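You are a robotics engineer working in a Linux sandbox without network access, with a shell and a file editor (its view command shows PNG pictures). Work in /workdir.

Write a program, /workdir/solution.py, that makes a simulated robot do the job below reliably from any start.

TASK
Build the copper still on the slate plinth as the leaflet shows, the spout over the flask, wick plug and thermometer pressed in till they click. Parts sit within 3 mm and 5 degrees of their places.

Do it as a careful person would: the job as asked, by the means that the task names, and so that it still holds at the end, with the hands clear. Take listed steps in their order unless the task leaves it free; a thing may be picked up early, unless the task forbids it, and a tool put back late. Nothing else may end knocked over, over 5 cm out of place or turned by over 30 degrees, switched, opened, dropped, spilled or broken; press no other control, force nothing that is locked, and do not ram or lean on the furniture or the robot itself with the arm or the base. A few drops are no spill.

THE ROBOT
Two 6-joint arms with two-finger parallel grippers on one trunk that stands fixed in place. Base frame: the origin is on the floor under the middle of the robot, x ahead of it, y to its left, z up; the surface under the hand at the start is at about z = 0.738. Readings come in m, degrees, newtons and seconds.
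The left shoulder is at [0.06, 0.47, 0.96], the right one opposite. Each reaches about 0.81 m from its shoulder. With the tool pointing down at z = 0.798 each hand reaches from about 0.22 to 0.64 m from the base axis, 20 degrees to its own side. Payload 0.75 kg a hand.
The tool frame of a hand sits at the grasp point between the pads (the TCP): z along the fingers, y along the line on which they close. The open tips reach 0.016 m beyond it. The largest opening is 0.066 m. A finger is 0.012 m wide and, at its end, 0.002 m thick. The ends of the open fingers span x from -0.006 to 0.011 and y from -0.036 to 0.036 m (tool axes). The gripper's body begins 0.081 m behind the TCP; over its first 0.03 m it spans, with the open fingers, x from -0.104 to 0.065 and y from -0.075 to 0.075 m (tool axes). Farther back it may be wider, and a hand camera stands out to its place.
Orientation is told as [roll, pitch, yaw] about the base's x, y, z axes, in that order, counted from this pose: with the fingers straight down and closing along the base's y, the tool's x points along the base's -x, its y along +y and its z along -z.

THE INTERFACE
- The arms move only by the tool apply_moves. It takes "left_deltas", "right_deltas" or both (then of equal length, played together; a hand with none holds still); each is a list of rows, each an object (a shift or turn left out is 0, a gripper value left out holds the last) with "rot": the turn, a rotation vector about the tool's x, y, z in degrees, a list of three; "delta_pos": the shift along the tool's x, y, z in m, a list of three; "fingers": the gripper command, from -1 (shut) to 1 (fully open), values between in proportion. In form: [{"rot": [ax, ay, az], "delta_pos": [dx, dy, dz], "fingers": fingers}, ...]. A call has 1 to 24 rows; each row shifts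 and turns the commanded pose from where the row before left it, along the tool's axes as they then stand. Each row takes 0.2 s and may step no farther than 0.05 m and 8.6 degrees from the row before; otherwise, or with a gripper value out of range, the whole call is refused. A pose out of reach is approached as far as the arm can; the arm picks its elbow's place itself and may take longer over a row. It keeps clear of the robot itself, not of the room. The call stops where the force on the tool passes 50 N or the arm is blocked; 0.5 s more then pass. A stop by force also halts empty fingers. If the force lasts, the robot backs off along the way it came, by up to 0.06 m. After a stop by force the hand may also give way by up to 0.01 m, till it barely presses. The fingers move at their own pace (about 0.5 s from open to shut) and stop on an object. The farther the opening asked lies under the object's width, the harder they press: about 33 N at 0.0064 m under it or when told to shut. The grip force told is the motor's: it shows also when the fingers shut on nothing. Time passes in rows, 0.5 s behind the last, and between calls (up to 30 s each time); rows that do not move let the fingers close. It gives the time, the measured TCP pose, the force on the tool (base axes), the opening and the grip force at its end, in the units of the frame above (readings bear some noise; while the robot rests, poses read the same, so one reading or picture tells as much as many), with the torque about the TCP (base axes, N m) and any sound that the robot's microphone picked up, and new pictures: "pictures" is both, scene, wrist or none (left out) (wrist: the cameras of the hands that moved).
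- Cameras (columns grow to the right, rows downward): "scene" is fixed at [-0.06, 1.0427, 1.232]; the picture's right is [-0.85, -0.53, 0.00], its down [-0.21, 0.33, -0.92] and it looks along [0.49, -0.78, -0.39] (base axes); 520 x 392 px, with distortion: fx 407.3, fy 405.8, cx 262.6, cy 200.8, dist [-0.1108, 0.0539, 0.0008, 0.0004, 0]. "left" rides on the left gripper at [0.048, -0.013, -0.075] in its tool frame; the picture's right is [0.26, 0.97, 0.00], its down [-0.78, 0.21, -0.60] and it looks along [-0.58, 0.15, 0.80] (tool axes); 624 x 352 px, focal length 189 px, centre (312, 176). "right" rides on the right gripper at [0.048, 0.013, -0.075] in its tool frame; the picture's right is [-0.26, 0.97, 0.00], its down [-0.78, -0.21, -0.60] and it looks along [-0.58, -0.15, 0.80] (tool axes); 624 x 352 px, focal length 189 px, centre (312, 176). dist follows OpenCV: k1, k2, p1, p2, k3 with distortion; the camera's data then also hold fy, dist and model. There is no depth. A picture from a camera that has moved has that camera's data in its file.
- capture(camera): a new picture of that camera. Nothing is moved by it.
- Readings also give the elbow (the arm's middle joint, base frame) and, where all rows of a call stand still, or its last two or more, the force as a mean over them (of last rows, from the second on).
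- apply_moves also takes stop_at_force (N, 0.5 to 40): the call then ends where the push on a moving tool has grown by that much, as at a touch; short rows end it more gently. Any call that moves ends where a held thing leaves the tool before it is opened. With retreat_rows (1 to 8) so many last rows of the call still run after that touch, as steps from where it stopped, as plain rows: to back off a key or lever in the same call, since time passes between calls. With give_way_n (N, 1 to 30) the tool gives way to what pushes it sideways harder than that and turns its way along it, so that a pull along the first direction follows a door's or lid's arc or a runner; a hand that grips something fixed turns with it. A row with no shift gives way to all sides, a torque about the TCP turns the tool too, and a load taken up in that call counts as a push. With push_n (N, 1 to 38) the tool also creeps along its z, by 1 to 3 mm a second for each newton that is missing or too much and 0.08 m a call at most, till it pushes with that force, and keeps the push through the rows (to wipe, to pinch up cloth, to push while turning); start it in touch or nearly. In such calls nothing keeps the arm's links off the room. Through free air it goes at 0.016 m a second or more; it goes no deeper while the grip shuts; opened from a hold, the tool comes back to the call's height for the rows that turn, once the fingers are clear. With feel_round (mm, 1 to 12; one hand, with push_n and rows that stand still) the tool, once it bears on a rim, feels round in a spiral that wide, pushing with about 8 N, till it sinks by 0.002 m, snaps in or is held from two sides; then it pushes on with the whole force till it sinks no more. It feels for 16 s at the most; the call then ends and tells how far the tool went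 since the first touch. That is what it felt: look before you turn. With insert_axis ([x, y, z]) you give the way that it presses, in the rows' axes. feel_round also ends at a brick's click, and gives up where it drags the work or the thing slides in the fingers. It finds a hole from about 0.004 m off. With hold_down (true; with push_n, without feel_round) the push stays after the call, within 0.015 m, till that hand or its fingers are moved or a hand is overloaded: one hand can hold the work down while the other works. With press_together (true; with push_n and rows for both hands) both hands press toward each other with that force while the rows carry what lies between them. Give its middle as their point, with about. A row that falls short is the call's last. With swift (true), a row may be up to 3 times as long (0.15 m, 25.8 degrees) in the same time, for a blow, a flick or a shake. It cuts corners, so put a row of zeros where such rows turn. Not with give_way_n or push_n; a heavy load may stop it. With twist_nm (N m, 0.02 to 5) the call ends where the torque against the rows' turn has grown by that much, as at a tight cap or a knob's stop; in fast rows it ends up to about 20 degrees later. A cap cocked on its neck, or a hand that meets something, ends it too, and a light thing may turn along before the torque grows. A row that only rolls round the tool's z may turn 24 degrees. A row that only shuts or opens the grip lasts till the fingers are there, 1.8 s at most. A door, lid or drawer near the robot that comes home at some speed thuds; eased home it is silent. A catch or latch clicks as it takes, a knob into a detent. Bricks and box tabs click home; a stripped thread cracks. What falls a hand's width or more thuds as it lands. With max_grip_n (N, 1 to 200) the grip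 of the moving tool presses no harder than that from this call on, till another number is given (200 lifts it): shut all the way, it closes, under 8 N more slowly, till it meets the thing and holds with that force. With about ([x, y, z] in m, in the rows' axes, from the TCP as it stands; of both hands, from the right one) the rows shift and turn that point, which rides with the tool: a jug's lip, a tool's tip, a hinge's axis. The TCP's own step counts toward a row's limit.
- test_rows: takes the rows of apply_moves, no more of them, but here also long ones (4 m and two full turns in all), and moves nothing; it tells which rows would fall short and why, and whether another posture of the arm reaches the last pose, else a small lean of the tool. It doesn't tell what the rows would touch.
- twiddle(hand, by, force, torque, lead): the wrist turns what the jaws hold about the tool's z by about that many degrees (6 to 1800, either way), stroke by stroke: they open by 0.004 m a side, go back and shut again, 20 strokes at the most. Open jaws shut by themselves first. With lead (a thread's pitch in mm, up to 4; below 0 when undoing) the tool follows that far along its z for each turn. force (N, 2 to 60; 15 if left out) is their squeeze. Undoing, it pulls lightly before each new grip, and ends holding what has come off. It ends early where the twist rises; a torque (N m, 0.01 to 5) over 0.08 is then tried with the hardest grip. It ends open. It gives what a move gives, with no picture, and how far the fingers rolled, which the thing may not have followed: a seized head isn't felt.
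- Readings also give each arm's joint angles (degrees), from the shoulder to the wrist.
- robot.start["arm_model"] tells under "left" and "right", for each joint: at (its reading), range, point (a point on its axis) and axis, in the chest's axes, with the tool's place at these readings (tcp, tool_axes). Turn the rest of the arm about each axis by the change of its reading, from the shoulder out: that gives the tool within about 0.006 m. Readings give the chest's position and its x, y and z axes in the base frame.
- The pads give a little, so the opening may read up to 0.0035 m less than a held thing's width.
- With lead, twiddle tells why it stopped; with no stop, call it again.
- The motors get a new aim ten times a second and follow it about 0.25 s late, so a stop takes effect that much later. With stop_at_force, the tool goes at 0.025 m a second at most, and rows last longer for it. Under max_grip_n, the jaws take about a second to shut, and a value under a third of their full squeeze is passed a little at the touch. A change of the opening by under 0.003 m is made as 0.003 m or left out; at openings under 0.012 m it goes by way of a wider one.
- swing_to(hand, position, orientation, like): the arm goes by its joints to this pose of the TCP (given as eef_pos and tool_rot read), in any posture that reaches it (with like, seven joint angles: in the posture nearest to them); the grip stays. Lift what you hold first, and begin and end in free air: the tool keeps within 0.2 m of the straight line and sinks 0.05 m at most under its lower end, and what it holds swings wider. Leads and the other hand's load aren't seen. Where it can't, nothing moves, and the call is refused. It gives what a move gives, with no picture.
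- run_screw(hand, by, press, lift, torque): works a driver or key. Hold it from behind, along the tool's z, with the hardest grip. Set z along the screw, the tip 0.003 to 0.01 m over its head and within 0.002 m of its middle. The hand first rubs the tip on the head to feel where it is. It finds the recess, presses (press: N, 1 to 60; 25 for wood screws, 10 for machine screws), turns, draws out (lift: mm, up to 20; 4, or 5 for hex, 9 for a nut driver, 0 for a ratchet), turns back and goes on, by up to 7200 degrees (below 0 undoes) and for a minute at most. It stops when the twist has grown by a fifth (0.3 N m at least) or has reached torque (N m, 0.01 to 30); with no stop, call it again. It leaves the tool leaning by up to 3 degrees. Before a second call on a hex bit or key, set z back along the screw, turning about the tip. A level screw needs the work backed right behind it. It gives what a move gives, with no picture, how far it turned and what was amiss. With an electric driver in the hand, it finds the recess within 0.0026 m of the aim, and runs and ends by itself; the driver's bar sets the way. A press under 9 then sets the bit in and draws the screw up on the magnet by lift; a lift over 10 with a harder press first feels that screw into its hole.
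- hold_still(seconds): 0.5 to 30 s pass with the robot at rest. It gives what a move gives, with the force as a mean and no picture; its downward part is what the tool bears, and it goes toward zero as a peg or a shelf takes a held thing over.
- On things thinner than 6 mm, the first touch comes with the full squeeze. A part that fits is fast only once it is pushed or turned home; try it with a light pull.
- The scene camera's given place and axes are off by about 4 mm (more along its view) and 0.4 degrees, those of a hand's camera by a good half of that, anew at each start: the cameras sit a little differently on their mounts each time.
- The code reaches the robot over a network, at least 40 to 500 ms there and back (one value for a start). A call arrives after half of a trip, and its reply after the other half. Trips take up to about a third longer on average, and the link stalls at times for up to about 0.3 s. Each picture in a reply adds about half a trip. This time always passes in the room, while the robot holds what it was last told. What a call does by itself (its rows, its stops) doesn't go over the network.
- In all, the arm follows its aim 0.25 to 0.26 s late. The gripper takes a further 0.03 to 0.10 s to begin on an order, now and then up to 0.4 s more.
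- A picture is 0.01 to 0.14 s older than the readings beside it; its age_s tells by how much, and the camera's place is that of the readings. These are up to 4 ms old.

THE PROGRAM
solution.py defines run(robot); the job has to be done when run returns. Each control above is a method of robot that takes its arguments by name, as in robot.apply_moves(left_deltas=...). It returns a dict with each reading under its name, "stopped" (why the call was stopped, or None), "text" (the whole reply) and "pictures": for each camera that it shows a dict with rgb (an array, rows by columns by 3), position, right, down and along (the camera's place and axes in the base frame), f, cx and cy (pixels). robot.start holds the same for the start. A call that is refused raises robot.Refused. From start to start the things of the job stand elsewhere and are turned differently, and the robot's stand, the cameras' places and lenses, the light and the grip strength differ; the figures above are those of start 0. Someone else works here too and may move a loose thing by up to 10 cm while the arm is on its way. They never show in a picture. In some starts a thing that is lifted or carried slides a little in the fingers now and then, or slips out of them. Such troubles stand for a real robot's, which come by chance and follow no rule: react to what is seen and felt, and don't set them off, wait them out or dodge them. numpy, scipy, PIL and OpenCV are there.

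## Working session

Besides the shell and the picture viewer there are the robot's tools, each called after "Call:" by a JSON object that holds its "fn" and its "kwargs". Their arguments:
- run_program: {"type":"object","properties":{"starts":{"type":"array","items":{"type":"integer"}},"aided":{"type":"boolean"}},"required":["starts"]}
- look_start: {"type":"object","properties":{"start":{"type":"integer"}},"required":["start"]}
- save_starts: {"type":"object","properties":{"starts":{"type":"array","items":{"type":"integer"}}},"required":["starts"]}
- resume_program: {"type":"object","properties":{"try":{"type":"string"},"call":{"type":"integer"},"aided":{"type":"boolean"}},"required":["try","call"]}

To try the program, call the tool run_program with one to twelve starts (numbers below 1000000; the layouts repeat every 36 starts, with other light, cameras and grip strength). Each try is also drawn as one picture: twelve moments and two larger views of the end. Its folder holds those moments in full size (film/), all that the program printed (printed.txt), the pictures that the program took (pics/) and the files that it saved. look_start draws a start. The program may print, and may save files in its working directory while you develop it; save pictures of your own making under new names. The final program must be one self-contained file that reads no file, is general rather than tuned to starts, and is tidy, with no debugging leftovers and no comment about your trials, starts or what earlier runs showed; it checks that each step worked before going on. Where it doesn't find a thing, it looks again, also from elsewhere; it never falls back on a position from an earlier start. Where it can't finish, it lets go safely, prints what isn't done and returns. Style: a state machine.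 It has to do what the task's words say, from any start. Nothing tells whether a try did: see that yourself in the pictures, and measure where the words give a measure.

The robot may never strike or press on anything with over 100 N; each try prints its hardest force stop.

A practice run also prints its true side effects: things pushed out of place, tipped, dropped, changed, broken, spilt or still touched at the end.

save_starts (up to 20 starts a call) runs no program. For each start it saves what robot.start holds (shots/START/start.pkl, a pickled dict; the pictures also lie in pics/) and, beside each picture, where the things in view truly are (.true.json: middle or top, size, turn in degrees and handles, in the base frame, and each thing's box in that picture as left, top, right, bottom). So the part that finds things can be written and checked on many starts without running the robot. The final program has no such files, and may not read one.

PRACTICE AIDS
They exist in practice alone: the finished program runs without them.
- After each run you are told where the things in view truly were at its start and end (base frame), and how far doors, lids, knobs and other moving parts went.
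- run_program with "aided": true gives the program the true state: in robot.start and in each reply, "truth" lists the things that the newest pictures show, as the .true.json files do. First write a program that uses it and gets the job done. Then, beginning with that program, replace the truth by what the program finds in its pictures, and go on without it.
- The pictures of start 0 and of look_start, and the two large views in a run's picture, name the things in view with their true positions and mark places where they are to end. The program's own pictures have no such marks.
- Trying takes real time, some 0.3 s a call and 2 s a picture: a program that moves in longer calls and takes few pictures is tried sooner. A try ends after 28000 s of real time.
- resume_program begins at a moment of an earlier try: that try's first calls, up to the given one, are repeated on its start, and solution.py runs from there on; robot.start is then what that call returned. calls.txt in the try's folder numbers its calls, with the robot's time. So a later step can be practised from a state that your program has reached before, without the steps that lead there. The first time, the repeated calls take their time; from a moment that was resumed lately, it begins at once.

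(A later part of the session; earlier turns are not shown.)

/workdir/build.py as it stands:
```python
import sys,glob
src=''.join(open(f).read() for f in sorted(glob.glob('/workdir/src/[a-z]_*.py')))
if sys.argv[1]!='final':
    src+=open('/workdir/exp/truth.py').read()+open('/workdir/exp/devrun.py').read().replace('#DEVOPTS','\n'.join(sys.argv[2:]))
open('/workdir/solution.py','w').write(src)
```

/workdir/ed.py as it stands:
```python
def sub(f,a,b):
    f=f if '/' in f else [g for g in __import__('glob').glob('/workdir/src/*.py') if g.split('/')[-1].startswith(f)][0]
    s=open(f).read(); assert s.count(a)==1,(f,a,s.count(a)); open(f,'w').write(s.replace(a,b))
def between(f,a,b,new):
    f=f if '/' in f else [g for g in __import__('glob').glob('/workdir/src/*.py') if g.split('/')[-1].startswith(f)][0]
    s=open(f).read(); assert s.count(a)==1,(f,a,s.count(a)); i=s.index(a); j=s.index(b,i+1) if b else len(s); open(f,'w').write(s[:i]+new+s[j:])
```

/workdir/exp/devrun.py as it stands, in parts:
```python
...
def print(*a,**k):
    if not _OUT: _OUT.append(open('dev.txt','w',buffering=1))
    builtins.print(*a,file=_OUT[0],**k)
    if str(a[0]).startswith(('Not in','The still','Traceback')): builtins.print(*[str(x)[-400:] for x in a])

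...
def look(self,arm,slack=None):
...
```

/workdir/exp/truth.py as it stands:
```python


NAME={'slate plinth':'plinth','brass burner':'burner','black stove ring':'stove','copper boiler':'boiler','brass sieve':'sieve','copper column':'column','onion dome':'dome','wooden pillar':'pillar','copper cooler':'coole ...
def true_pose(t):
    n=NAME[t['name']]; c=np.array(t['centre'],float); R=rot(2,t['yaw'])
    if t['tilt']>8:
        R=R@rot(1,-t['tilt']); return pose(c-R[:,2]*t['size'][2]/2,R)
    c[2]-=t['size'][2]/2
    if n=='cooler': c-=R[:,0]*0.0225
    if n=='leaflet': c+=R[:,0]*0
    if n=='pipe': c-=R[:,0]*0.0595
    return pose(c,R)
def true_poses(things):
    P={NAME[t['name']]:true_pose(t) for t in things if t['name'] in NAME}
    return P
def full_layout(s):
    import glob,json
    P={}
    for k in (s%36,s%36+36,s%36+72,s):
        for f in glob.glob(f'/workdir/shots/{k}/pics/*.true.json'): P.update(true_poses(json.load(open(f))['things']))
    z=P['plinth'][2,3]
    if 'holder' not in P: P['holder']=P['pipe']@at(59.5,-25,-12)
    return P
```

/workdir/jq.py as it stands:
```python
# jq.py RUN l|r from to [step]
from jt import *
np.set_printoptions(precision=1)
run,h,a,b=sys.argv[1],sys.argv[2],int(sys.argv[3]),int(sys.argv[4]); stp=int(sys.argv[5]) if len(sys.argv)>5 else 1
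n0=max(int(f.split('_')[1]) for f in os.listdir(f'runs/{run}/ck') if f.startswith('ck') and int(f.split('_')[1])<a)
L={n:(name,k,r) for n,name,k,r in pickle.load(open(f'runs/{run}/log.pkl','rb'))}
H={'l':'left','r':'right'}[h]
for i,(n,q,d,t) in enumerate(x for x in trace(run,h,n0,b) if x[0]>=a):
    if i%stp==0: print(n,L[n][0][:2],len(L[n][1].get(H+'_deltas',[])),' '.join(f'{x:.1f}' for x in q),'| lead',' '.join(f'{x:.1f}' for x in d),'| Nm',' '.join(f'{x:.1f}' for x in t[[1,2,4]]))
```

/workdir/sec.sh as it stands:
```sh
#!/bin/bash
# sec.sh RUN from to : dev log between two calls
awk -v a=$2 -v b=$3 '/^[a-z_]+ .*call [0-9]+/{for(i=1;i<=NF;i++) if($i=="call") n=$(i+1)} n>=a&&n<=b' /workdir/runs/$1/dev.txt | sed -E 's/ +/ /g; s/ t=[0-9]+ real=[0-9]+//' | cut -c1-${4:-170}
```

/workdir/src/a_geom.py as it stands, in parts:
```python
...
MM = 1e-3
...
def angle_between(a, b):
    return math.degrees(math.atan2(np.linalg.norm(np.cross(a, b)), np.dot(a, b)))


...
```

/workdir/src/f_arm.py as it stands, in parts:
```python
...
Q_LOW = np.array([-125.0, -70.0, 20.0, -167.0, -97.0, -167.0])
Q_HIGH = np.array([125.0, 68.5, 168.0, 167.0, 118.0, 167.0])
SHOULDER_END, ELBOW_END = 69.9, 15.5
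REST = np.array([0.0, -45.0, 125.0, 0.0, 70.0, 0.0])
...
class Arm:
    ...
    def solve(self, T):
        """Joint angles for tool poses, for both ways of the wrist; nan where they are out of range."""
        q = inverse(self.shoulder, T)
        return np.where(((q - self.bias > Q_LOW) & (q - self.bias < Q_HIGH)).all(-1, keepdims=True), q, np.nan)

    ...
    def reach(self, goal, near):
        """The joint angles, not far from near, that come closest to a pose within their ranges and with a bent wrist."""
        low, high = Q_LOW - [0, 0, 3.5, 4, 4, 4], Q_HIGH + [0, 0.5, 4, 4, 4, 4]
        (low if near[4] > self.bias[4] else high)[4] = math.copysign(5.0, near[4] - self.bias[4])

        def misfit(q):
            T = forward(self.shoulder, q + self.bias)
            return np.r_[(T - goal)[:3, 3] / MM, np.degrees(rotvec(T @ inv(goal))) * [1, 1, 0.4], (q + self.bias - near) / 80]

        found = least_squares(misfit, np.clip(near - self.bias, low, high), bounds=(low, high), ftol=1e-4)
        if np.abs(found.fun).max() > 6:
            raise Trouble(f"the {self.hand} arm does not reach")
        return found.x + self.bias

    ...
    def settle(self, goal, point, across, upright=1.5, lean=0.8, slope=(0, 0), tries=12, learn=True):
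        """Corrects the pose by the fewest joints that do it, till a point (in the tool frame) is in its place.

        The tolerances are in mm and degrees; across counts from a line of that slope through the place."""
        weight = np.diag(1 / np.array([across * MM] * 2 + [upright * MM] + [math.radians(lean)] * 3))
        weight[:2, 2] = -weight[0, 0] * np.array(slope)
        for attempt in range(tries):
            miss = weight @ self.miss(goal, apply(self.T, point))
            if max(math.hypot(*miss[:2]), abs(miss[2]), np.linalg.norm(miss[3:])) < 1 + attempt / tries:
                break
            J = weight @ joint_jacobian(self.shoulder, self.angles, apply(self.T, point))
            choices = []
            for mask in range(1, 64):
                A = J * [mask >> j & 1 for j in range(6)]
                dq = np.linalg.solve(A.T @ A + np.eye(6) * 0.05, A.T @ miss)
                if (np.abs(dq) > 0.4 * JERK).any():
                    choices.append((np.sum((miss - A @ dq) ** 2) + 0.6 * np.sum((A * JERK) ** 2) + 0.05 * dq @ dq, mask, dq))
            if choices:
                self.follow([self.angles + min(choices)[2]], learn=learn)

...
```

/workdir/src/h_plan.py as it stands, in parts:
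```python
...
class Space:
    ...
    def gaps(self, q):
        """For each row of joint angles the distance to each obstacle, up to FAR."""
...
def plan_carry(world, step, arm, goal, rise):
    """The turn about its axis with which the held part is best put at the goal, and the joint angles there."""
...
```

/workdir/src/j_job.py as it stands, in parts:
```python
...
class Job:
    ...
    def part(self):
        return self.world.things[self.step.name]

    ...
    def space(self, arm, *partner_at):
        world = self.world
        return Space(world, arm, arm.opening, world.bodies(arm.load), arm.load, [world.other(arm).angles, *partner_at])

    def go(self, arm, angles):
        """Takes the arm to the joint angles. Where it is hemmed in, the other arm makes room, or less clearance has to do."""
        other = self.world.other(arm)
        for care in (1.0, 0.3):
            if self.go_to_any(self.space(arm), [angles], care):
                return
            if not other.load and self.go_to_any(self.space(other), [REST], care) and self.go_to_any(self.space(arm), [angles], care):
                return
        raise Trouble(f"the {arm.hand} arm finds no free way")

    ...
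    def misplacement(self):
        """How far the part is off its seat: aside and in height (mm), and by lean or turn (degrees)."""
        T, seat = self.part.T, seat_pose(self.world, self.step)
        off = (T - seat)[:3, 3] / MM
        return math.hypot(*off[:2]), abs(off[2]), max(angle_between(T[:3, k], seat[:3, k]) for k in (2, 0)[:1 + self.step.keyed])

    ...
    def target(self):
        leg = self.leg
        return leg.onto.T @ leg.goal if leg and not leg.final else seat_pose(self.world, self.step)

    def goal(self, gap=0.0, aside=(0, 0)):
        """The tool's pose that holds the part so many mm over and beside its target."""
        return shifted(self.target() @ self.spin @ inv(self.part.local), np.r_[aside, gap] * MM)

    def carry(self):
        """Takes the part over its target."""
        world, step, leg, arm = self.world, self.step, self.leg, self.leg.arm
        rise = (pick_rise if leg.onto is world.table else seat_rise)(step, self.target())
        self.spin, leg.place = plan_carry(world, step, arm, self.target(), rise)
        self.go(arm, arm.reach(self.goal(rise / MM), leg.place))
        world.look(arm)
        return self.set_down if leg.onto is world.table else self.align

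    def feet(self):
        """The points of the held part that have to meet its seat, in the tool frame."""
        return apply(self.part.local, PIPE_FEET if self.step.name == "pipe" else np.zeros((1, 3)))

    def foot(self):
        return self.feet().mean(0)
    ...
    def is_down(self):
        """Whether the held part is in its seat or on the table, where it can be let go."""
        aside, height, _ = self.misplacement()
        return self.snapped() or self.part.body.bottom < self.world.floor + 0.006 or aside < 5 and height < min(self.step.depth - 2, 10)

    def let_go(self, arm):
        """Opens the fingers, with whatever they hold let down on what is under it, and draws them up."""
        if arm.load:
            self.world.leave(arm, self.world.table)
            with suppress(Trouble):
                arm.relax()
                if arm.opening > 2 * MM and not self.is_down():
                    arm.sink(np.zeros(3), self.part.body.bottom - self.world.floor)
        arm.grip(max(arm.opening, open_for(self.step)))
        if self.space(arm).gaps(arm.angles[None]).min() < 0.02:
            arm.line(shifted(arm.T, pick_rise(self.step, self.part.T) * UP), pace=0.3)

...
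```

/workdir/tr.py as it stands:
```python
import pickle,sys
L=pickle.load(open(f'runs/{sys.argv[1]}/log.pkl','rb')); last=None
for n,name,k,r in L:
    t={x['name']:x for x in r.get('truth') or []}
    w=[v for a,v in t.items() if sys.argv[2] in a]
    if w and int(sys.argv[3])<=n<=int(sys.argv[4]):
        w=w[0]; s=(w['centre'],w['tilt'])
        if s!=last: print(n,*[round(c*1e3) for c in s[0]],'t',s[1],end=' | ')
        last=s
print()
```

Call:
{"fn": "run_program", "kwargs": {"starts": [257,268,271,273,284], "aided": true}}

```text
start 257: the program ran to its end; ended at 1491 s after 928 calls; force stops 0; side effects: none; picture: runs/078_start257/film.png
truly, at the start (base frame, m): slate plinth middle [0.516, -0.037, 0.762], turned -97.0 degrees; brass burner middle [0.357, 0.086, 0.762], turned -143.0 degrees; black stove ring middle [0.365, 0.232, 0.777], turned -30.0 degrees; copper boiler middle [0.518, 0.4, 0.788], turned -162.0 degrees; brass sieve middle [0.311, -0.05, 0.766], turned -84.0 degrees; copper column middle [0.287, 0.323, 0.773], turned -7.0 degrees; onion dome middle [0.347, 0.438, 0.78], turned 0.0 degrees; wooden pillar middle [0.261, -0.244, 0.789], turned 154.0 degrees; copper cooler middle [0.223, -0.356, 0.79], turned -93.0 degrees; cooling coil middle [0.394, -0.031, 0.795], turned -95.0 degrees; receiving flask middle [0.318, -0.326, 0.78], turned -164.0 degrees; swan neck pipe middle [0.457, -0.341, 0.801], turned -96.0 degrees; wick plug middle [0.585, -0.325, 0.758], turned 116.0 degrees; round thermometer middle [0.367, -0.456, 0.764], turned 172.0 degrees; pipe holder middle [0.432, -0.339, 0.781], turned -96.0 degrees
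truly, at the end (base frame, m): slate plinth middle [0.516, -0.037, 0.762], turned -97.0 degrees; brass burner middle [0.525, 0.048, 0.782], turned -125.0 degrees; black stove ring middle [0.525, 0.048, 0.797], turned 16.0 degrees; copper boiler middle [0.525, 0.049, 0.858], turned 172.0 degrees; copper column middle [0.524, 0.049, 0.913], turned 83.0 degrees; onion dome middle [0.525, 0.05, 0.96], turned -142.0 degrees; wooden pillar middle [0.511, -0.071, 0.809], turned 145.0 degrees; copper cooler middle [0.508, -0.094, 0.884], turned -97.0 degrees; cooling coil middle [0.511, -0.07, 0.901], turned -108.0 degrees; receiving flask middle [0.503, -0.145, 0.8], turned -156.0 degrees; swan neck pipe middle [0.518, -0.009, 0.979], turned -96.0 degrees; wick plug middle [0.525, 0.048, 0.801], turned -176.0 degrees; round thermometer middle [0.524, 0.05, 1.021], turned -45.0 degrees; knurled spindle middle [0.377, 0.532, 0.799], turned -91.0 degrees; black hand wheel middle [0.292, 0.54, 0.764], turned -91.0 degrees; brass spacer middle [0.378, 0.607, 0.779], turned -91.0 degrees
truly, parts that move: light switch rocker turns from -7 (shut) to 7 (open) degrees: 7 at the start, 7 to 7 on the way, 7 at the end
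The still is built.
VERDICT column 2.9 z-0.5 t0 y-0; dome 3.0 z-0.5 t0 y-0; pipe 3.5 z-0.5 t0 y1; thermometer 3.5 z-0.5 t0 y0;

start 268: the program ran to its end; ended at 1540 s after 944 calls; force stops 0; side effects: still column on the floor; picture: runs/078_start268/film.png
truly, at the start (base frame, m): slate plinth middle [0.478, -0.062, 0.756], turned 172.0 degrees; brass burner middle [0.366, 0.101, 0.756], turned 3.0 degrees; black stove ring middle [0.536, 0.133, 0.771], turned 40.0 degrees; copper boiler middle [0.372, 0.188, 0.782], turned 8.0 degrees; brass sieve middle [0.264, -0.112, 0.76], turned -5.0 degrees; copper column middle [0.517, 0.275, 0.767], turned -155.0 degrees; onion dome middle [0.298, 0.346, 0.774], turned 85.0 degrees; wooden pillar middle [0.446, -0.258, 0.783], turned 40.0 degrees; copper cooler middle [0.25, -0.462, 0.784], turned -93.0 degrees; cooling coil middle [0.235, -0.354, 0.789], turned -131.0 degrees; receiving flask middle [0.238, -0.255, 0.773], turned 11.0 degrees; swan neck pipe middle [0.476, -0.434, 0.795], turned -97.0 degrees; wick plug middle [0.386, -0.399, 0.752], turned 167.0 degrees; round thermometer middle [0.564, -0.342, 0.756], turned 6.0 degrees; pipe holder middle [0.451, -0.432, 0.775], turned -97.0 degrees
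truly, at the end (base frame, m): slate plinth middle [0.478, -0.062, 0.756], turned 172.0 degrees; brass burner middle [0.562, -0.073, 0.776], turned -19.0 degrees; black stove ring middle [0.562, -0.073, 0.791], turned 7.0 degrees; copper boiler middle [0.562, -0.073, 0.852], turned -16.0 degrees; brass sieve middle [0.562, -0.074, 0.89], turned -91.0 degrees; copper column middle [0.718, -0.764, 0.027], turned -177.0 degrees; onion dome middle [0.298, 0.346, 0.774], turned 85.0 degrees; wooden pillar middle [0.443, -0.058, 0.803], turned 59.0 degrees; copper cooler middle [0.25, -0.462, 0.784], turned -93.0 degrees; cooling coil middle [0.256, -0.026, 0.789], turned 148.0 degrees; receiving flask middle [0.371, -0.048, 0.793], turned 15.0 degrees; swan neck pipe middle [0.476, -0.434, 0.795], turned -97.0 degrees; round thermometer middle [0.513, -0.487, 0.756], turned -22.0 degrees; knurled spindle middle [0.402, 0.451, 0.793], turned -93.0 degrees; black hand wheel middle [0.318, 0.462, 0.758], turned -93.0 degrees; brass spacer middle [0.406, 0.525, 0.773], turned -93.0 degrees
Not in place: column, dome, cooler, coil, pipe, thermometer
VERDICT column 707.5 z-830.5 t180 y0; dome 496.0 z-180.5 t0 y-0; cooler 428.0 z-94.2 t0 y95; coil 189.9 z-105.2 t0 y-0; pipe 311.3 z-178.5 t0 y91; thermometer 416.1 z-232.5 t180 y0;

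start 271: the program ran to its end; ended at 1877 s after 1233 calls; force stops 0; side effects: none; picture: runs/078_start271/film.png
truly, at the start (base frame, m): slate plinth middle [0.618, -0.115, 0.75], turned 30.0 degrees; brass burner middle [0.364, -0.053, 0.751], turned 179.0 degrees; black stove ring middle [0.407, 0.204, 0.766], turned -91.0 degrees; copper boiler middle [0.51, 0.185, 0.777], turned -106.0 degrees; brass sieve middle [0.397, 0.068, 0.754], turned -129.0 degrees; copper column middle [0.655, 0.15, 0.762], turned 169.0 degrees; onion dome middle [0.487, 0.302, 0.769], turned 57.0 degrees; wooden pillar middle [0.371, -0.241, 0.778], turned -104.0 degrees; copper cooler middle [0.349, -0.37, 0.778], turned -11.0 degrees; cooling coil middle [0.326, -0.467, 0.784], turned 12.0 degrees; receiving flask middle [0.687, -0.376, 0.768], turned -167.0 degrees; swan neck pipe middle [0.558, -0.39, 0.79], turned -92.0 degrees; wick plug middle [0.669, -0.287, 0.746], turned 101.0 degrees; round thermometer middle [0.421, -0.518, 0.75], turned -116.0 degrees; pipe holder middle [0.533, -0.39, 0.77], turned -92.0 degrees
truly, at the end (base frame, m): slate plinth middle [0.594, -0.146, 0.75], turned 5.0 degrees; brass burner middle [0.509, -0.153, 0.771], turned 161.0 degrees; black stove ring middle [0.508, -0.153, 0.786], turned -132.0 degrees; copper boiler middle [0.508, -0.153, 0.847], turned -153.0 degrees; copper column middle [0.508, -0.153, 0.902], turned 115.0 degrees; onion dome middle [0.509, -0.152, 0.949], turned 0.0 degrees; wooden pillar middle [0.629, -0.144, 0.798], turned -179.0 degrees; copper cooler middle [0.652, -0.142, 0.872], turned 5.0 degrees; cooling coil middle [0.629, -0.144, 0.889], turned -28.0 degrees; receiving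 flask middle [0.701, -0.138, 0.788], turned -174.0 degrees; swan neck pipe middle [0.568, -0.149, 0.968], turned 4.0 degrees; round thermometer middle [0.509, -0.153, 1.009], turned 47.0 degrees; black hand wheel middle [0.427, 0.447, 0.753], turned -94.0 degrees; black thumb nut middle [0.432, 0.525, 0.754], turned -94.0 degrees; knurled spindle middle [0.511, 0.434, 0.787], turned -94.0 degrees; black thumb nut middle [0.437, 0.589, 0.754], turned -94.0 degrees
The still is built.
VERDICT

start 273: the program ran to its end; ended at 2209 s after 1355 calls; force stops 0; side effects: none; picture: runs/078_start273/film.png
truly, at the start (base frame, m): slate plinth middle [0.633, -0.08, 0.754], turned -157.0 degrees; brass burner middle [0.276, 0.138, 0.755], turned -159.0 degrees; black stove ring middle [0.364, 0.069, 0.77], turned 76.0 degrees; copper boiler middle [0.516, 0.304, 0.781], turned 16.0 degrees; brass sieve middle [0.389, 0.287, 0.758], turned -45.0 degrees; copper column middle [0.304, -0.131, 0.766], turned -170.0 degrees; onion dome middle [0.296, 0.318, 0.773], turned 106.0 degrees; wooden pillar middle [0.282, -0.262, 0.782], turned -172.0 degrees; copper cooler middle [0.307, -0.487, 0.782], turned -119.0 degrees; cooling coil middle [0.368, -0.275, 0.788], turned -27.0 degrees; receiving flask middle [0.68, -0.398, 0.772], turned 36.0 degrees; swan neck pipe middle [0.506, -0.432, 0.794], turned -101.0 degrees; wick plug middle [0.422, -0.054, 0.75], turned 160.0 degrees; round thermometer middle [0.356, -0.389, 0.754], turned -57.0 degrees; knurled spindle middle [0.413, 0.417, 0.791], turned -92.0 degrees; black hand wheel middle [0.329, 0.427, 0.757], turned -92.0 degrees
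truly, at the end (base frame, m): slate plinth middle [0.597, -0.091, 0.754], turned 176.0 degrees; brass burner middle [0.681, -0.098, 0.775], turned 112.0 degrees; black stove ring middle [0.682, -0.098, 0.79], turned 75.0 degrees; copper boiler middle [0.682, -0.097, 0.851], turned -96.0 degrees; copper column middle [0.681, -0.097, 0.906], turned 94.0 degrees; onion dome middle [0.681, -0.097, 0.953], turned 11.0 degrees; wooden pillar middle [0.562, -0.089, 0.802], turned 130.0 degrees; copper cooler middle [0.54, -0.087, 0.876], turned 176.0 degrees; cooling coil middle [0.561, -0.089, 0.893], turned -105.0 degrees; receiving flask middle [0.49, -0.082, 0.792], turned 72.0 degrees; swan neck pipe middle [0.621, -0.093, 0.972], turned 176.0 degrees; round thermometer middle [0.68, -0.097, 1.014], turned -137.0 degrees; knurled spindle middle [0.413, 0.417, 0.791], turned -92.0 degrees; black hand wheel middle [0.329, 0.427, 0.757], turned -92.0 degrees; brass spacer middle [0.416, 0.492, 0.771], turned -92.0 degrees; black thumb nut middle [0.333, 0.57, 0.758], turned -92.0 degrees
The still is built.
VERDICT

start 284: the program ran to its end; ended at 1890 s after 1148 calls; force stops 0; side effects: none; picture: runs/078_start284/film.png
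truly, at the start (base frame, m): slate plinth middle [0.545, -0.021, 0.749], turned -169.0 degrees; brass burner middle [0.462, 0.176, 0.75], turned 57.0 degrees; black stove ring middle [0.243, 0.208, 0.765], turned -174.0 degrees; copper boiler middle [0.47, 0.288, 0.776], turned 99.0 degrees; brass sieve middle [0.272, 0.082, 0.753], turned -100.0 degrees; copper column middle [0.367, 0.135, 0.761], turned 180.0 degrees; onion dome middle [0.343, 0.343, 0.768], turned 21.0 degrees; wooden pillar middle [0.274, -0.221, 0.777], turned -146.0 degrees; copper cooler middle [0.333, -0.428, 0.777], turned -108.0 degrees; cooling coil middle [0.595, -0.191, 0.783], turned 131.0 degrees; receiving flask middle [0.325, -0.001, 0.767], turned 166.0 degrees; swan neck pipe middle [0.482, -0.344, 0.789], turned -90.0 degrees; wick plug middle [0.587, -0.324, 0.745], turned -134.0 degrees; round thermometer middle [0.575, -0.394, 0.749], turned 82.0 degrees; knurled spindle middle [0.353, 0.456, 0.786], turned -89.0 degrees; pipe holder middle [0.457, -0.345, 0.769], turned -90.0 degrees
truly, at the end (base frame, m): slate plinth middle [0.503, -0.04, 0.749], turned 169.0 degrees; brass burner middle [0.586, -0.056, 0.77], turned -72.0 degrees; black stove ring middle [0.585, -0.057, 0.785], turned 104.0 degrees; copper boiler middle [0.586, -0.057, 0.846], turned 153.0 degrees; copper column middle [0.586, -0.058, 0.901], turned 154.0 degrees; onion dome middle [0.585, -0.058, 0.948], turned -105.0 degrees; wooden pillar middle [0.468, -0.034, 0.797], turned -149.0 degrees; copper cooler middle [0.445, -0.03, 0.871], turned 170.0 degrees; cooling coil middle [0.468, -0.034, 0.888], turned 150.0 degrees; receiving flask middle [0.397, -0.019, 0.787], turned 160.0 degrees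; swan neck pipe middle [0.526, -0.047, 0.966], turned 169.0 degrees; wick plug middle [0.586, -0.056, 0.789], turned -126.0 degrees; round thermometer middle [0.584, -0.058, 1.008], turned 59.0 degrees; knurled spindle middle [0.353, 0.456, 0.786], turned -89.0 degrees; brass spacer middle [0.351, 0.531, 0.766], turned -89.0 degrees; black hand wheel middle [0.268, 0.461, 0.752], turned -89.0 degrees
The still is built.
VERDICT dome 2.3 z0.5 t0 y0; pipe 2.9 z-0.5 t0 y0; thermometer 3.0 z-0.5 t0 y-0;
```

```bash
cd /workdir && ./ds.sh $(ls runs | grep ^078)
```

```text
== 078_start257
surv@8 no-ther no-wick insp@52 insp@58 | burn@66Lc2 | flas@119Rc1 | pill@168Rc1 retr@207 | wick@232Rc6 snap274 t2 s0.0 p1.5 e0.4 push@279 | stov@305Lc3 | boil@359Lc2 | siev@412Lc2 | colu@471Lc2 | dome@529Lc2 t0 s0.0 p2.8 e2.1 | cool@587Rc5 | coil@636Rc1 | pipe@704Rc6 retr@748 t0 s0.8 p2.3 e2.2 | pipe@783Lc3 t0 s0.3 p2.3 e2.0 | ther@834Rc3 t3 s1.2z5 p2.8 e3.7 push@887 snap917 t0 s0.3 p3.5 e3.1 <The still is built.> <VERDICT column 2.9 z-0.5 t0 y-0; dome 3.0 z-0.5 t0 y-0; pipe 3.5 z-0.5 t0 y1; thermometer 3.5 z-0.5 t0 y0;>
== 078_start268
surv@8 no-cool stray pipe [-0.6 1.1 3.3] 2 no-wick insp@52 | burn@59Rc2 | flas@117Rc1 | pill@162Rc1 | wick@220R>tc11 | wick@252Rc5 snap294 t1 s1.0 p0.9 e0.4 push@299 | stov@322L>tc6 | stov@350Rc3 | boil@407Rc4 | siev@470Rc2 | colu@526Lc4 <TROUBLE 579 align the boiler is not where it was> put_@579 <TROUBLE 584 carry the left arm finds no free way> put_@584 <TROUBLE 586 carry the left arm finds no free way> put_@586 <TROUBLE 588 carry the left arm finds no free way> surv@593 stray column [-0.3 2.4 7.2] 18 | colu@640Rc3 <TROUBLE 656 grasp the fingers missed the column> surv@658 thud,659 ?colu no-ther insp@704 | colu@711Rc3 <TROUBLE 726 lift the column has swung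 between the fingers> put_@726 <TROUBLE 729 carry the column has swung between the fingers> put_@729 <TROUBLE 731 carry the column has swung between the fingers> put_@731 <TROUBLE 733 carry the column has swung between the fingers> surv@752 ?colu | colu@797Rc3 <TROUBLE 815 carry the column has swung between the fingers> put_@815 <TROUBLE 818 carry the column has swung between the fingers> put_@818 <TROUBLE 820 carry the column has swung between the fingers> put_@820 <TROUBLE 822 carry the column has swung between the fingers> surv@843 no-colu insp@889 ?colu | colu@897Rc3 <TROUBLE 915 carry the column has swung between the fingers> put_@915 <TROUBLE 918 carry the column has swung between the fingers> put_@918 <TROUBLE 920 carry the column has swung between the fingers> put_@920 <TROUBLE 922 carry the column has swung between the fingers> <Not in place: column, dome, cooler, coil, pipe, thermometer> <VERDICT column 707.5 z-830.5 t180 y0; dome 496.0 z-180.5 t0 y-0; cooler 428.0 z-94.2 t0 y95; coil 189.9 z-105.2 t0 y-0; pipe 311.3 z-178.5 t0 y91; thermometer 416.1 z-232>
== 078_start271
surv@8 no-colu no-flas no-wick insp@52 | plin@59R>tc5 | plin@87R>tc1 | burn@117Rc1 | flas@160Rc4 | pill@221Rc2 | wick@268R>tsc11 | wick@302Rc5 snap349 push@354 stray wick [ 2.6 -1. 8.2] 16 push@379 stray wick [4.7 2.4 7.8] 14 push@401 | stov@425L>tc5 | stov@458Rc2 | boil@521L>tc3 | boil@551Rc1 | siev@612Rc2 t0 s0.0 p2.4 e1.1 | colu@664L>tc4 | colu@697Rc1 | dome@750L>tc3 | dome@780Rc1 | cool@846Rc5 | coil@904Rc3 t0 s1.6 p2.1 e3.3 | coil@969Rc2 t0 s1.6 p2.2 e0.9 | pipe@1031Rc3 | ther@1096Rc2 t1 s1.2z5 p1.4 e1.3 push@1149 snap1172 stray thermometer [ 0.7 -0.8 2.4] 2 push@1180 stray thermometer [-4.5 0.9 1.2] 11 push@1207 stray thermometer [-3.7 1.8 0.5] 10 <The still is built.> <VERDICT>
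== 078_start273
surv@8 no-boil no-siev no-flas no-wick insp@52 insp@59 | plin@66R>tc1 | plin@94R>tc2 | plin@122R>tc1 | plin@151R>tc2 | plin@179R>tc1 | plin@206L>tc14 | plin@241R>tc2 | plin@276R>tc1 | plin@306R>tc2 | plin@333R>tc1 | burn@357Rc9 | flas@406Rc1 | pill@458Rc2 | wick@506R>tc10 | wick@536Rc8 snap587 t2 s0.0 p1.3 e0.3 push@592 | stov@615Rc7 | boil@675L>tc6 | boil@709Rc4 | siev@764L>tc6 stray sieve [-1.2 0.8 5.1] 2 | siev@793Rc4 | colu@840Rc4 | dome@897L>tc6 <TROUBLE 903 approach the dome is not where it was> surv@905 | dome@949L>tc6 | dome@975Rc4 | cool@1032Rc4 | coil@1089Rc2 | pipe@1161Rc7 | ther@1223R>tc7 | ther@1254Rc4 retr@1298 t2 s1.4z5 p2.8 e2.4 push@1324 snap1343 t0 s0.4 p1.8 e2.4 <The still is built.> <VERDICT>
== 078_start284
surv@8 no-wick insp@52 | plin@58L>tc5 | plin@89L>tc5 | plin@116R>tc7 | plin@145L>tc2 | plin@175R>tc2 | burn@205L>tc5 | burn@236Rc3 | flas@283Rc1 | pill@334Rc1 | wick@386R>tc8 | wick@420Rc5 snap462 push@467 | stov@489L>tc7 | stov@516Rc4 | boil@589Lc5 | siev@646Rc3 | colu@698Rc2 t0 s1.0 p1.6 e2.0 | dome@757Lc5 retr@801 retr@815 | cool@848Rc4 | coil@895Rc1 | pipe@958Rc5 | ther@1023Rc3 t1 s0.6z6 p2.3 e1.6 push@1074 snap1094 stray thermometer [1.7 3.1 2.7] 11 t1 s1.4 p3.0 e2.1 push@1102 stray thermometer [2. 4.1 0.4] 11 push@1124 stray thermometer [1.5 3.6 2.5] 11 t0 s0.6 p3.0 e2.0 <The still is built.> <VERDICT dome 2.3 z0.5 t0 y0; pipe 2.9 z-0.5 t0 y0; thermometer 3.0 z-0.5 t0 y-0;>
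```

```bash
cd /workdir && ./sec.sh 078_start268 526 660 200 | grep -v "^ settle" | cut -c1-190 | head -70; python tr.py 078_start268 "copper column" 560 944 | cut -c1-2500
```

```text
choose sieve call 526
approach column call 526 left onto=boiler risk=0 cost=4.5 q=[ -41. 50. 84. 61. 69. -130.]
 travel r 1 -> [ 0. -46. 124. -0. 71. 0.] off [ 0.4 -1.4 -0.8 -0.2 0.5 0.4]
 travel l 3 -> [ -42. 43. 86. 59. 72. -126.] off [-0.4 -0.9 0.4 -0.3 0.6 0.1]
 look 533 l 0.1s colu(0.54,241,6) colu(0.54,240,1) | err vs plin [-0.8 4.1 1. ] tilt 0.1/[0]
poise column call 533
 look 535 l 0.1s colu(0.61,265,2) colu(0.62,263,1) | err vs plin [-0.9 4.1 1. ] tilt 0.1/[0]
 look 537 l 0.1s colu(0.61,260,1) colu(0.61,259,0) | err vs plin [-0.9 4.1 1. ] tilt 0.1/[0]
grasp column call 537
lift column call 541
 look 543 l 0.1s colu(0.71,163,1) | err vs plin [-0.2 4.5 0.9] tilt 0.5/[0]
carry column call 543
 travel l 2 -> [-49. 56. 34. 13. 37. -16.] off [-0.1 0.3 -0.1 0.2 0.3 -0.1]
 look 546 l 0.2s colu(0.17,160,2) colu(0.55,232,5) boil(0.37,89,1) | err vs boil [ 4.3 -7. -0.3] tilt 9.0/[9]
align column call 546
 travel r 1 -> [11. 61. 49. 82. 87. 17.] off [-0.1 0.7 -1.4 0. 0.3 0.5]
 look 549 r 0.2s boil(0.59,218,9) colu(0.52,83,3) colu(0.54,82,1) | err vs boil [ 4.2 -6.1 -0. ] tilt 9.1/[9]
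 look 563 l 0.2s colu(0.41,225,11) colu(0.51,231,0) boil(0.71,137,4) | err vs boil [ 0. 0.4 -1.2] tilt 2.0/[5]
 look 564 r 0.2s boil(0.57,180,5) colu(0.49,88,2) colu(0.61,102,3) | err vs boil [-0.3 0.8 -0.5] tilt 2.2/[5]
 look 578 l 0.1s colu(0.27,233,7) colu(0.54,173,2) boil(0.34,115,19) | err vs boil [-5.8 1.9 2.4] tilt 10.9/[12]
 look 579 r 0.2s boil(0.36,176,48) colu(0.39,79,1) colu(0.4,79,0) | err vs boil [-5.6 1.6 2.4] tilt 10.5/[12]
TROUBLE 579 align the boiler is not where it was
recover column call 579
put_aside column call 579
 travel r 1 -> [ -0. -45. 125. 0. 71. -0.] off [-0.3 0. -0.1 0.5 0.7 -0.4]
carry column call 582
 travel r 1 -> [ -0. -45. 126. -0. 70. -0.] off [-0.1 -0.4 0.6 -0. -0. -0.4]
 travel r 1 -> [ 0. -45. 126. -0. 70. -0.] off [ 0.1 -0.5 0.6 -0.2 -0. -0.1]
TROUBLE 584 carry the left arm finds no free way
recover column call 584
put_aside column call 584
carry column call 584
 travel r 1 -> [ 0. -45. 125. 0. 70. 0.] off [ 0.1 -0.4 0.4 0. -0.1 0.4]
 travel r 1 -> [ -0. -45. 125. 0. 70. -0.] off [-0.2 -0.3 0.2 0. 0.2 -0. ]
TROUBLE 586 carry the left arm finds no free way
recover column call 586
put_aside column call 586
carry column call 586
 travel r 1 -> [ 0. -45. 125. -0. 70. 0.] off [ 0.1 -0.2 0.2 -0.2 -0.3 0. ]
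 travel r 1 -> [ -0. -45. 125. 0. 70. -0.] off [-0.1 -0.1 0.2 0.2 -0.3 -0.2]
TROUBLE 588 carry the left arm finds no free way
recover column call 588
 sink 591 True 14.1,-10.7,30.0(F7.5) 14.3,-10.7,29.9(o0.33 F15.2) 14.1,-10.7,29.9(o1.98 F16.8)
survey column call 593
 travel l 2 -> [ -9. -30. 135. 0. 73. 5.] off [-1.1 -1.9 0.1 0.1 0.3 -1.2]
 travel l 1 -> [ -7. 0. 110. 0. 71. 8.] off [ 1. 0.6 0.5 0.1 -0.2 1.1]
 travel l 1 -> [-8. 18. 86. -0. 67. 7.] off [ 0.1 0.8 -0.7 -0. 0.5 0.1]
 travel l 1 -> [-30. 27. 72. -0. 66. -14.] off [ 0.2 -0.4 0.5 -0.3 -0.3 0.4]
 travel l 1 -> [-46. 36. 59. 0. 57. -31.] off [-0.5 -0.6 0.9 0.1 0.1 -0.6]
 travel l 1 -> [-55. 33. 63. 0. 73. -40.] off [-0.2 1.5 -0.2 0.2 -0.5 -0.2]
 travel l 1 -> [-39. 14. 91. 0. 75. -25.] off [ 0.3 -0.4 1.2 0.1 -0.9 -0.2]
 travel l 1 -> [-64. 21. 80. -0. 72. -48.] off [ 0.5 0.4 -0.3 -0. -0.4 0.8]
 travel l 1 -> [-57. 3. 105. -0. 72. -42.] off [-0. 0.1 -0.8 -0.1 -0. -0.3]
 travel l 1 -> [-40. -16. 125. -0. 70. -25.] off [ 0.3 -0.3 -0.3 -0.1 0.3 0.3]
 travel l 1 -> [ 0. -45. 124. 0. 70. 0.] off [ 0.2 -0.3 -0.8 0.1 0.2 0.4]
 travel r 1 -> [ 9. -29. 136. -0. 73. -6.] off [-0.3 -0.3 0.5 -0.2 0.2 -0.2]
 travel r 1 -> [ 9. -0. 109. 0. 72. -6.] off [ 0.5 0.5 -0.4 0.1 0.2 0.2]
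 travel r 1 -> [ 9. 17. 86. -0. 67. -6.] off [ 0.4 0.5 -0.2 -0.2 -0.2 0.3]
 travel r 1 -> [30. 27. 71. 0. 67. 15.] off [-0.3 -0.2 0.4 0.2 0.2 -0.4]
 travel r 1 -> [46. 37. 58. -0. 58. 31.] off [ 0.5 0.2 -0.1 -0.1 0. 0.7]
 travel r 1 -> [55. 33. 62. -0. 73. 40.] off [-0.1 1.6 0.1 -0.1 -0.7 -0.2]
 travel r 1 -> [39. 14. 89. -0. 77. 25.] off [-0.3 -0.5 -0.2 -0.1 0.6 -0.2]
 travel r 1 -> [64. 20. 81. 0. 73. 49.] off [ 0. -0.4 0.9 0.1 -0.8 -0. ]
 travel r 1 -> [ 57. 2. 105. 0. 73. 42.] off [ 0.2 -0.3 -0.7 0.1 0.4 0.3]
 travel r 1 -> [ 41. -16. 125. 0. 71. 26.] off [ 0.3 -0.2 0.2 0.1 0.4 0.4]
 travel r 1 -> [ -1. -46. 125. 0. 70. -1.] off [-0.6 -0.7 -0. 0. -0.4 -0.8]
calibrate column call 640
review column call 640
 review 20 ['sieve']
search column call 640
560 555 -63 917 t 4 | 561 556 -64 917 t 5 | 565 560 -70 916 t 8 | 566 560 -66 915 t 13 | 568 559 -68 914 t 13 | 569 558 -68 914 t 12 | 570 558 -67 914 t 12 | 572 559 -68 914 t 12 | 573 559 -67 915 t 12 | 574 558 -68 915 t 12 | 575 559 -67 914 t 12 | 576 559 -68 914 t 12 | 577 558 -68 914 t 12 | 592 564 -76 913 t 20 | 593 564 -76 913 t 21 | 644 565 -77 913 t 24 | 652 570 -89 917 t 75 | 653 570 -88 917 t 71 | 654 570 -89 917 t 72 | 656 565 -100 926 t 24 | 657 567 -110 907 t 60 | 658 583 -145 841 t 166 | 659 718 -764 27 t 180 | 
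```

```bash
cd /workdir && ./sec.sh 078_start268 537 580 260 | cut -c1-260 | head -30; python tr.py 078_start268 "copper column" 536 566; python tr.py 078_start268 "copper boiler" 536 600;  python tr.py 078_start268 "brass sieve" 536 600; python jq.py 078_start268 l 540 580 | cut -c1-200; cat pv.py | head -30
```

```text
grasp column call 537
 settle 2x [ 0.5 -0.6 0.8] [-0.4 -0.2 -0.1]
lift column call 541
 look 543 l 0.1s colu(0.71,163,1) | err vs plin [-0.2 4.5 0.9] tilt 0.5/[0]
carry column call 543
 travel l 2 -> [-49. 56. 34. 13. 37. -16.] off [-0.1 0.3 -0.1 0.2 0.3 -0.1]
 look 546 l 0.2s colu(0.17,160,2) colu(0.55,232,5) boil(0.37,89,1) | err vs boil [ 4.3 -7. -0.3] tilt 9.0/[9]
align column call 546
 travel r 1 -> [11. 61. 49. 82. 87. 17.] off [-0.1 0.7 -1.4 0. 0.3 0.5]
 look 549 r 0.2s boil(0.59,218,9) colu(0.52,83,3) colu(0.54,82,1) | err vs boil [ 4.2 -6.1 -0. ] tilt 9.1/[9]
 settle 12x [ 6.7 -9.2 25.6] [-0.6 -0.3 0.6]
 look 563 l 0.2s colu(0.41,225,11) colu(0.51,231,0) boil(0.71,137,4) | err vs boil [ 0. 0.4 -1.2] tilt 2.0/[5]
 look 564 r 0.2s boil(0.57,180,5) colu(0.49,88,2) colu(0.61,102,3) | err vs boil [-0.3 0.8 -0.5] tilt 2.2/[5]
 settle 12x [ 2.9 -3.2 13.8] [-0.1 -0. 0.4]
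 look 578 l 0.1s colu(0.27,233,7) colu(0.54,173,2) boil(0.34,115,19) | err vs boil [-5.8 1.9 2.4] tilt 10.9/[12]
 look 579 r 0.2s boil(0.36,176,48) colu(0.39,79,1) colu(0.4,79,0) | err vs boil [-5.6 1.6 2.4] tilt 10.5/[12]
TROUBLE 579 align the boiler is not where it was
recover column call 579
put_aside column call 579
 travel r 1 -> [ -0. -45. 125. 0. 71. -0.] off [-0.3 0. -0.1 0.5 0.7 -0.4]
536 517 275 767 t 0 | 541 516 276 767 t 0 | 542 516 276 812 t 0 | 544 522 -38 1050 t 6 | 545 558 -77 949 t 9 | 546 559 -77 950 t 9 | 548 560 -77 950 t 9 | 550 565 -72 932 t 4 | 551 557 -65 918 t 0 | 552 558 -69 917 t 0 | 553 556 -67 917 t 1 | 554 556 -66 917 t 1 | 555 557 -66 917 t 1 | 556 554 -63 917 t 2 | 557 553 -62 917 t 2 | 558 556 -64 917 t 1 | 559 556 -65 917 t 3 | 560 555 -63 917 t 4 | 561 556 -64 917 t 5 | 565 560 -70 916 t 8 | 566 560 -66 915 t 13 | 
536 562 -73 852 t 0 | 551 562 -72 852 t 0 | 566 559 -67 854 t 4 | 567 559 -68 854 t 3 | 568 559 -69 853 t 3 | 569 558 -68 854 t 3 | 572 559 -69 854 t 3 | 573 559 -68 854 t 3 | 574 558 -69 854 t 3 | 575 559 -68 854 t 3 | 576 559 -69 853 t 3 | 577 558 -69 853 t 3 | 578 558 -69 854 t 3 | 592 562 -73 852 t 0 | 
536 562 -73 890 t 0 | 557 561 -71 890 t 0 | 558 561 -72 890 t 0 | 559 561 -71 890 t 0 | 566 558 -64 891 t 4 | 567 557 -65 891 t 3 | 568 557 -66 891 t 3 | 569 556 -66 891 t 3 | 570 557 -66 891 t 3 | 574 556 -66 891 t 3 | 575 557 -66 891 t 3 | 576 557 -67 891 t 3 | 577 556 -67 891 t 3 | 580 556 -66 891 t 3 | 592 562 -74 890 t 0 | 593 563 -74 890 t 0 | 
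540 ap 2 -41.4 50.0 84.4 58.8 69.7 -129.4 | lead 0.1 -1.1 -0.3 0.2 0.3 0.0 | Nm -0.1 -0.3 -0.4
541 ap 1 -41.4 50.0 84.3 58.8 69.7 -129.4 | lead 0.1 -1.2 -0.2 0.2 0.3 0.1 | Nm -0.4 -0.9 -0.4
542 ap 6 -41.3 44.0 85.8 57.5 71.8 -125.2 | lead 0.1 -2.2 -0.3 -0.2 0.7 0.6 | Nm 0.6 -1.4 -1.5
543 ap 1 -41.3 44.0 85.8 57.5 71.8 -125.2 | lead 0.1 -2.2 -0.3 -0.2 0.7 0.6 | Nm 1.0 -1.0 -1.5
544 ap 15 -49.2 37.5 47.6 10.4 42.7 -14.0 | lead 0.0 -2.3 -0.6 -0.5 -0.9 0.5 | Nm 1.5 0.8 0.2
545 ap 4 -49.0 54.8 34.3 11.1 38.1 -15.3 | lead 0.4 -0.8 -0.5 0.1 -1.1 0.0 | Nm 1.3 1.9 1.5
546 ap 1 -48.9 54.9 34.3 11.1 37.5 -15.3 | lead 0.3 -0.8 -0.4 0.1 -0.5 0.0 | Nm 0.3 1.0 1.0
550 ap 11 -47.6 63.9 17.2 5.0 50.3 -9.6 | lead 0.1 -1.0 -1.2 -0.2 0.1 0.4 | Nm 0.2 -0.1 -0.4
551 ap 2 -48.5 64.9 16.0 8.0 54.8 -13.4 | lead -0.0 -0.6 -0.9 0.0 -0.1 0.1 | Nm 0.1 0.4 0.7
552 ap 3 -48.5 64.6 17.4 7.5 52.6 -12.6 | lead 0.1 -1.1 -2.2 -0.1 0.8 -0.1 | Nm -0.4 -0.6 -0.7
553 ap 2 -48.5 65.3 15.5 7.5 54.6 -12.7 | lead 0.1 -0.7 -0.0 0.0 0.4 -0.3 | Nm -5.4 -3.4 -1.3
554 ap 2 -48.5 66.3 13.4 7.5 56.3 -12.8 | lead 0.1 -2.0 1.8 0.4 -1.5 -0.5 | Nm 0.3 0.2 0.2
555 ap 2 -48.4 63.6 18.9 7.7 52.9 -12.9 | lead 0.0 1.2 -3.8 -0.1 2.2 -0.3 | Nm -4.6 -3.2 -1.5
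556 ap 3 -48.4 62.8 20.1 7.9 53.4 -13.3 | lead 0.2 2.3 -5.0 -0.7 3.2 0.3 | Nm -6.2 -4.3 -2.1
557 ap 3 -48.4 63.0 19.6 7.7 54.3 -12.9 | lead 0.1 3.0 -4.1 -0.6 2.8 -0.0 | Nm -9.2 -5.7 -2.1
558 ap 3 -48.4 64.6 16.6 7.5 54.9 -12.6 | lead 0.1 2.1 -1.3 -0.6 1.4 -0.5 | Nm -10.3 -6.1 -1.9
559 ap 2 -48.5 64.3 17.6 8.3 53.7 -13.3 | lead 0.3 3.1 -2.1 -0.9 2.7 -0.2 | Nm -12.9 -7.9 -2.8
560 ap 5 -48.4 63.3 19.3 8.0 53.5 -13.4 | lead 0.1 1.6 -3.9 -0.7 2.2 -0.4 | Nm -2.2 -0.9 0.3
561 ap 2 -48.4 66.6 12.9 7.2 56.7 -12.2 | lead 0.1 1.3 2.5 -0.4 0.4 -0.8 | Nm -14.4 -8.4 -2.5
562 ap 2 -48.4 67.3 11.4 7.2 57.5 -12.2 | lead 0.1 0.1 3.8 -0.4 -0.7 -0.9 | Nm -13.1 -7.7 -2.4
563 ap 1 -48.4 67.3 11.3 7.2 57.5 -12.2 | lead 0.1 0.1 3.9 -0.4 -0.7 -0.9 | Nm -12.2 -7.3 -2.4
565 ap 7 -48.3 64.9 17.6 7.5 51.4 -13.3 | lead 0.1 0.2 0.9 -0.2 -0.3 -1.4 | Nm -7.4 -4.0 -0.8
566 ap 2 -48.4 66.3 15.0 8.8 53.6 -16.3 | lead -0.2 -0.7 1.9 -0.0 -0.7 -0.8 | Nm -4.8 -2.8 -0.8
567 ap 2 -48.4 65.7 16.1 8.8 53.0 -16.2 | lead -0.3 0.8 -1.0 -0.3 0.5 0.0 | Nm -4.5 -2.8 -1.0
568 ap 2 -48.5 67.6 12.3 8.3 54.6 -15.2 | lead -0.4 -1.8 3.2 0.2 -1.7 -0.8 | Nm -3.5 -2.1 -0.7
569 ap 2 -48.7 67.8 12.0 8.8 55.1 -15.3 | lead -0.4 -0.3 3.2 0.1 -0.3 -1.3 | Nm -10.4 -6.4 -2.4
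570 ap 2 -48.6 68.1 11.4 8.8 55.4 -15.3 | lead -0.2 -0.5 3.8 -0.0 -0.8 -1.5 | Nm -10.1 -6.0 -2.0
571 ap 2 -48.6 65.8 16.0 8.9 52.9 -15.7 | lead -0.2 1.8 -0.6 -0.4 1.8 -0.6 | Nm -10.9 -6.6 -2.3
572 ap 4 -48.6 65.8 16.1 8.8 52.7 -16.2 | lead -0.2 0.1 -0.6 -0.0 0.3 -0.8 | Nm -2.5 -1.4 -0.3
573 ap 2 -48.5 65.7 16.3 8.8 52.7 -16.1 | lead -0.2 0.5 -1.3 -0.5 1.1 0.0 | Nm -3.7 -2.1 -0.6
574 ap 2 -48.5 66.6 14.5 8.1 53.7 -15.3 | lead -0.2 -0.7 1.0 0.1 -0.6 -0.6 | Nm -2.8 -1.5 -0.3
575 ap 2 -48.4 66.1 15.4 8.1 53.1 -15.1 | lead -0.2 0.5 -0.4 -0.1 0.8 -0.4 | Nm -5.1 -3.0 -0.9
576 ap 2 -48.7 67.3 13.0 8.8 54.4 -15.6 | lead -0.5 -1.3 2.5 0.3 -0.8 -1.2 | Nm -4.1 -2.5 -0.9
577 ap 2 -48.7 65.2 17.3 9.1 52.0 -16.0 | lead -0.2 1.7 -1.8 -0.3 2.6 -0.3 | Nm -9.3 -6.0 -2.6
578 ap 1 -48.7 65.2 17.3 9.1 52.1 -16.0 | lead -0.2 1.7 -1.8 -0.3 2.5 -0.3 | Nm -9.4 -6.0 -2.5
from ov import *
# pv.py RUN thing half k n...: crops round the true place of a thing
run,name,half,k=sys.argv[1],sys.argv[2],int(sys.argv[3]),int(sys.argv[4]); ims=[]
log=pickle.load(open(f'runs/{run}/log.pkl','rb'))
for n in map(int,sys.argv[5:]):
    fs=sorted(glob.glob(f'runs/{run}/looks/*.pkl'),key=lambda f:abs(int(f[-8:-4])-n)); l=pickle.load(open(fs[0],'rb')); raw={}
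    for m,_,_,r in log:
        if m<=l['n']+8: raw.update({t['name']:t for t in r.get('truth') or []})
    c=[t['centre'] for t in raw.values() if NAME.get(t['name'])==name][0]
    p=apply(l['bodies']['plinth']@inv(true_poses(raw.values())['plinth']),np.array(c))
    ims.append(label(crop(mkview(l),p,half,k,bodies(l)),f"{l['n']} {np.linalg.norm(l['camera'][:3,3]-p):.2f}"))
mont(ims,max(1,1300//(2*half*k)),'v/o.png',1)
```

```bash
cd /workdir && cat > e.py <<'E'
from ed import *
sub('f_','SHOULDER_END, ELBOW_END','Q_LOWEST, Q_HIGHEST = Q_LOW - [0, 0, 3.5, 4, 4, 4], Q_HIGH + [0, 0.5, 4, 4, 4, 4]      # for corrections\nSHOULDER_END, ELBOW_END')
sub('f_','low, high = Q_LOW - [0, 0, 3.5, 4, 4, 4], Q_HIGH + [0, 0.5, 4, 4, 4, 4]\n','low, high = Q_LOWEST.copy(), Q_HIGHEST.copy()\n')
sub('f_','''            choices = []
            for mask''','''            choices, leeway = [], (np.minimum(Q_LOWEST - self.q, 0), np.maximum(Q_HIGHEST - self.q, 0))
            for mask''')
sub('f_','dq = np.linalg.solve(A.T @ A + np.eye(6) * 0.05, A.T @ miss)\n','dq = np.linalg.solve(A.T @ A + np.eye(6) * 0.05, A.T @ miss).clip(*leeway)\n')
between('j_','    def carry(self):','    def feet(self):','''    def carry(self):
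        """Takes the part over its target; in another posture, if it has swung on the way."""
        world, step, leg, arm = self.world, self.step, self.leg, self.leg.arm
        rise = (pick_rise if leg.onto is world.table else seat_rise)(step, self.target())
        for _ in range(3):
            axis = self.part.local[:3, 2]
            self.spin, leg.place = plan_carry(world, step, arm, self.target(), rise)
            self.go(arm, arm.reach(self.goal(rise / MM), leg.place))
            world.look(arm)
            if angle_between(axis, self.part.local[:3, 2]) < 4:
                break
        return self.set_down if leg.onto is world.table else self.align

''')
sub('j_','''                    aside, height, _ = self.misplacement()
                    return self.lift if aside < 10 and height < step.depth + step.over else self.carry''','''                    return self.lift if self.clearance(leg.arm) < 0.006 else self.carry''')
sub('j_','if self.space(arm).gaps(arm.angles[None]).min() < 0.02:','if self.clearance(arm) < 0.02:')
sub('j_','    def go(self, arm, angles):','''    def clearance(self, arm):
        return self.space(arm).gaps(arm.angles[None]).min()

    def go(self, arm, angles):''')
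E
python e.py; grep -n "def angle_between" -A3 src/a_geom.py; grep -h "settle" runs/07[78]*/dev.txt | wc -l; grep -h -E "travel|approach" runs/0[67]*/dev.txt | head -0; python - <<'E'
import glob,re,pickle,numpy as np
# how often the shoulder stands over 69 in settle
n=0;o=[]
for f in sorted(glob.glob('/workdir/runs/07[78]*/log.pkl')):
    L=pickle.load(open(f,'rb')); q=np.array([[r[h+'_joint angles'] for h in('left','right')] for _,_,_,r in L if 'left_joint angles' in r])
    print(f[14:26],(q[...,1]>69).sum(),q[...,1].max(),(q[...,3]<16.5).sum(),q[...,3].min())
E
ls runs/078_start268/ck | grep -E "_54[1-6]_"
```

```text
73:def angle_between(a, b):
74-    return math.degrees(math.atan2(np.linalg.norm(np.cross(a, b)), np.dot(a, b)))
75-
76-
770
077_start227 0 61.4 0 25.0
077_start228 0 61.2 0 29.8
077_start229 0 61.6 0 30.0
077_start230 0 60.7 0 17.1
077_start231 0 66.5 0 26.7
078_start257 0 60.8 0 25.4
078_start268 0 68.1 22 11.3
078_start271 0 63.2 0 21.4
078_start273 0 68.6 0 18.2
078_start284 0 67.4 0 27.5
ck_541_lift.pkl
ck_543_carry.pkl
ck_546_align.pkl
```

```bash
cd /workdir && python build.py dev "DEV['stop']=('dome','approach')" "DEV['resume']='/workdir/runs/078_start268/ck/ck_543_carry.pkl'"
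```

```text
(no output)
```

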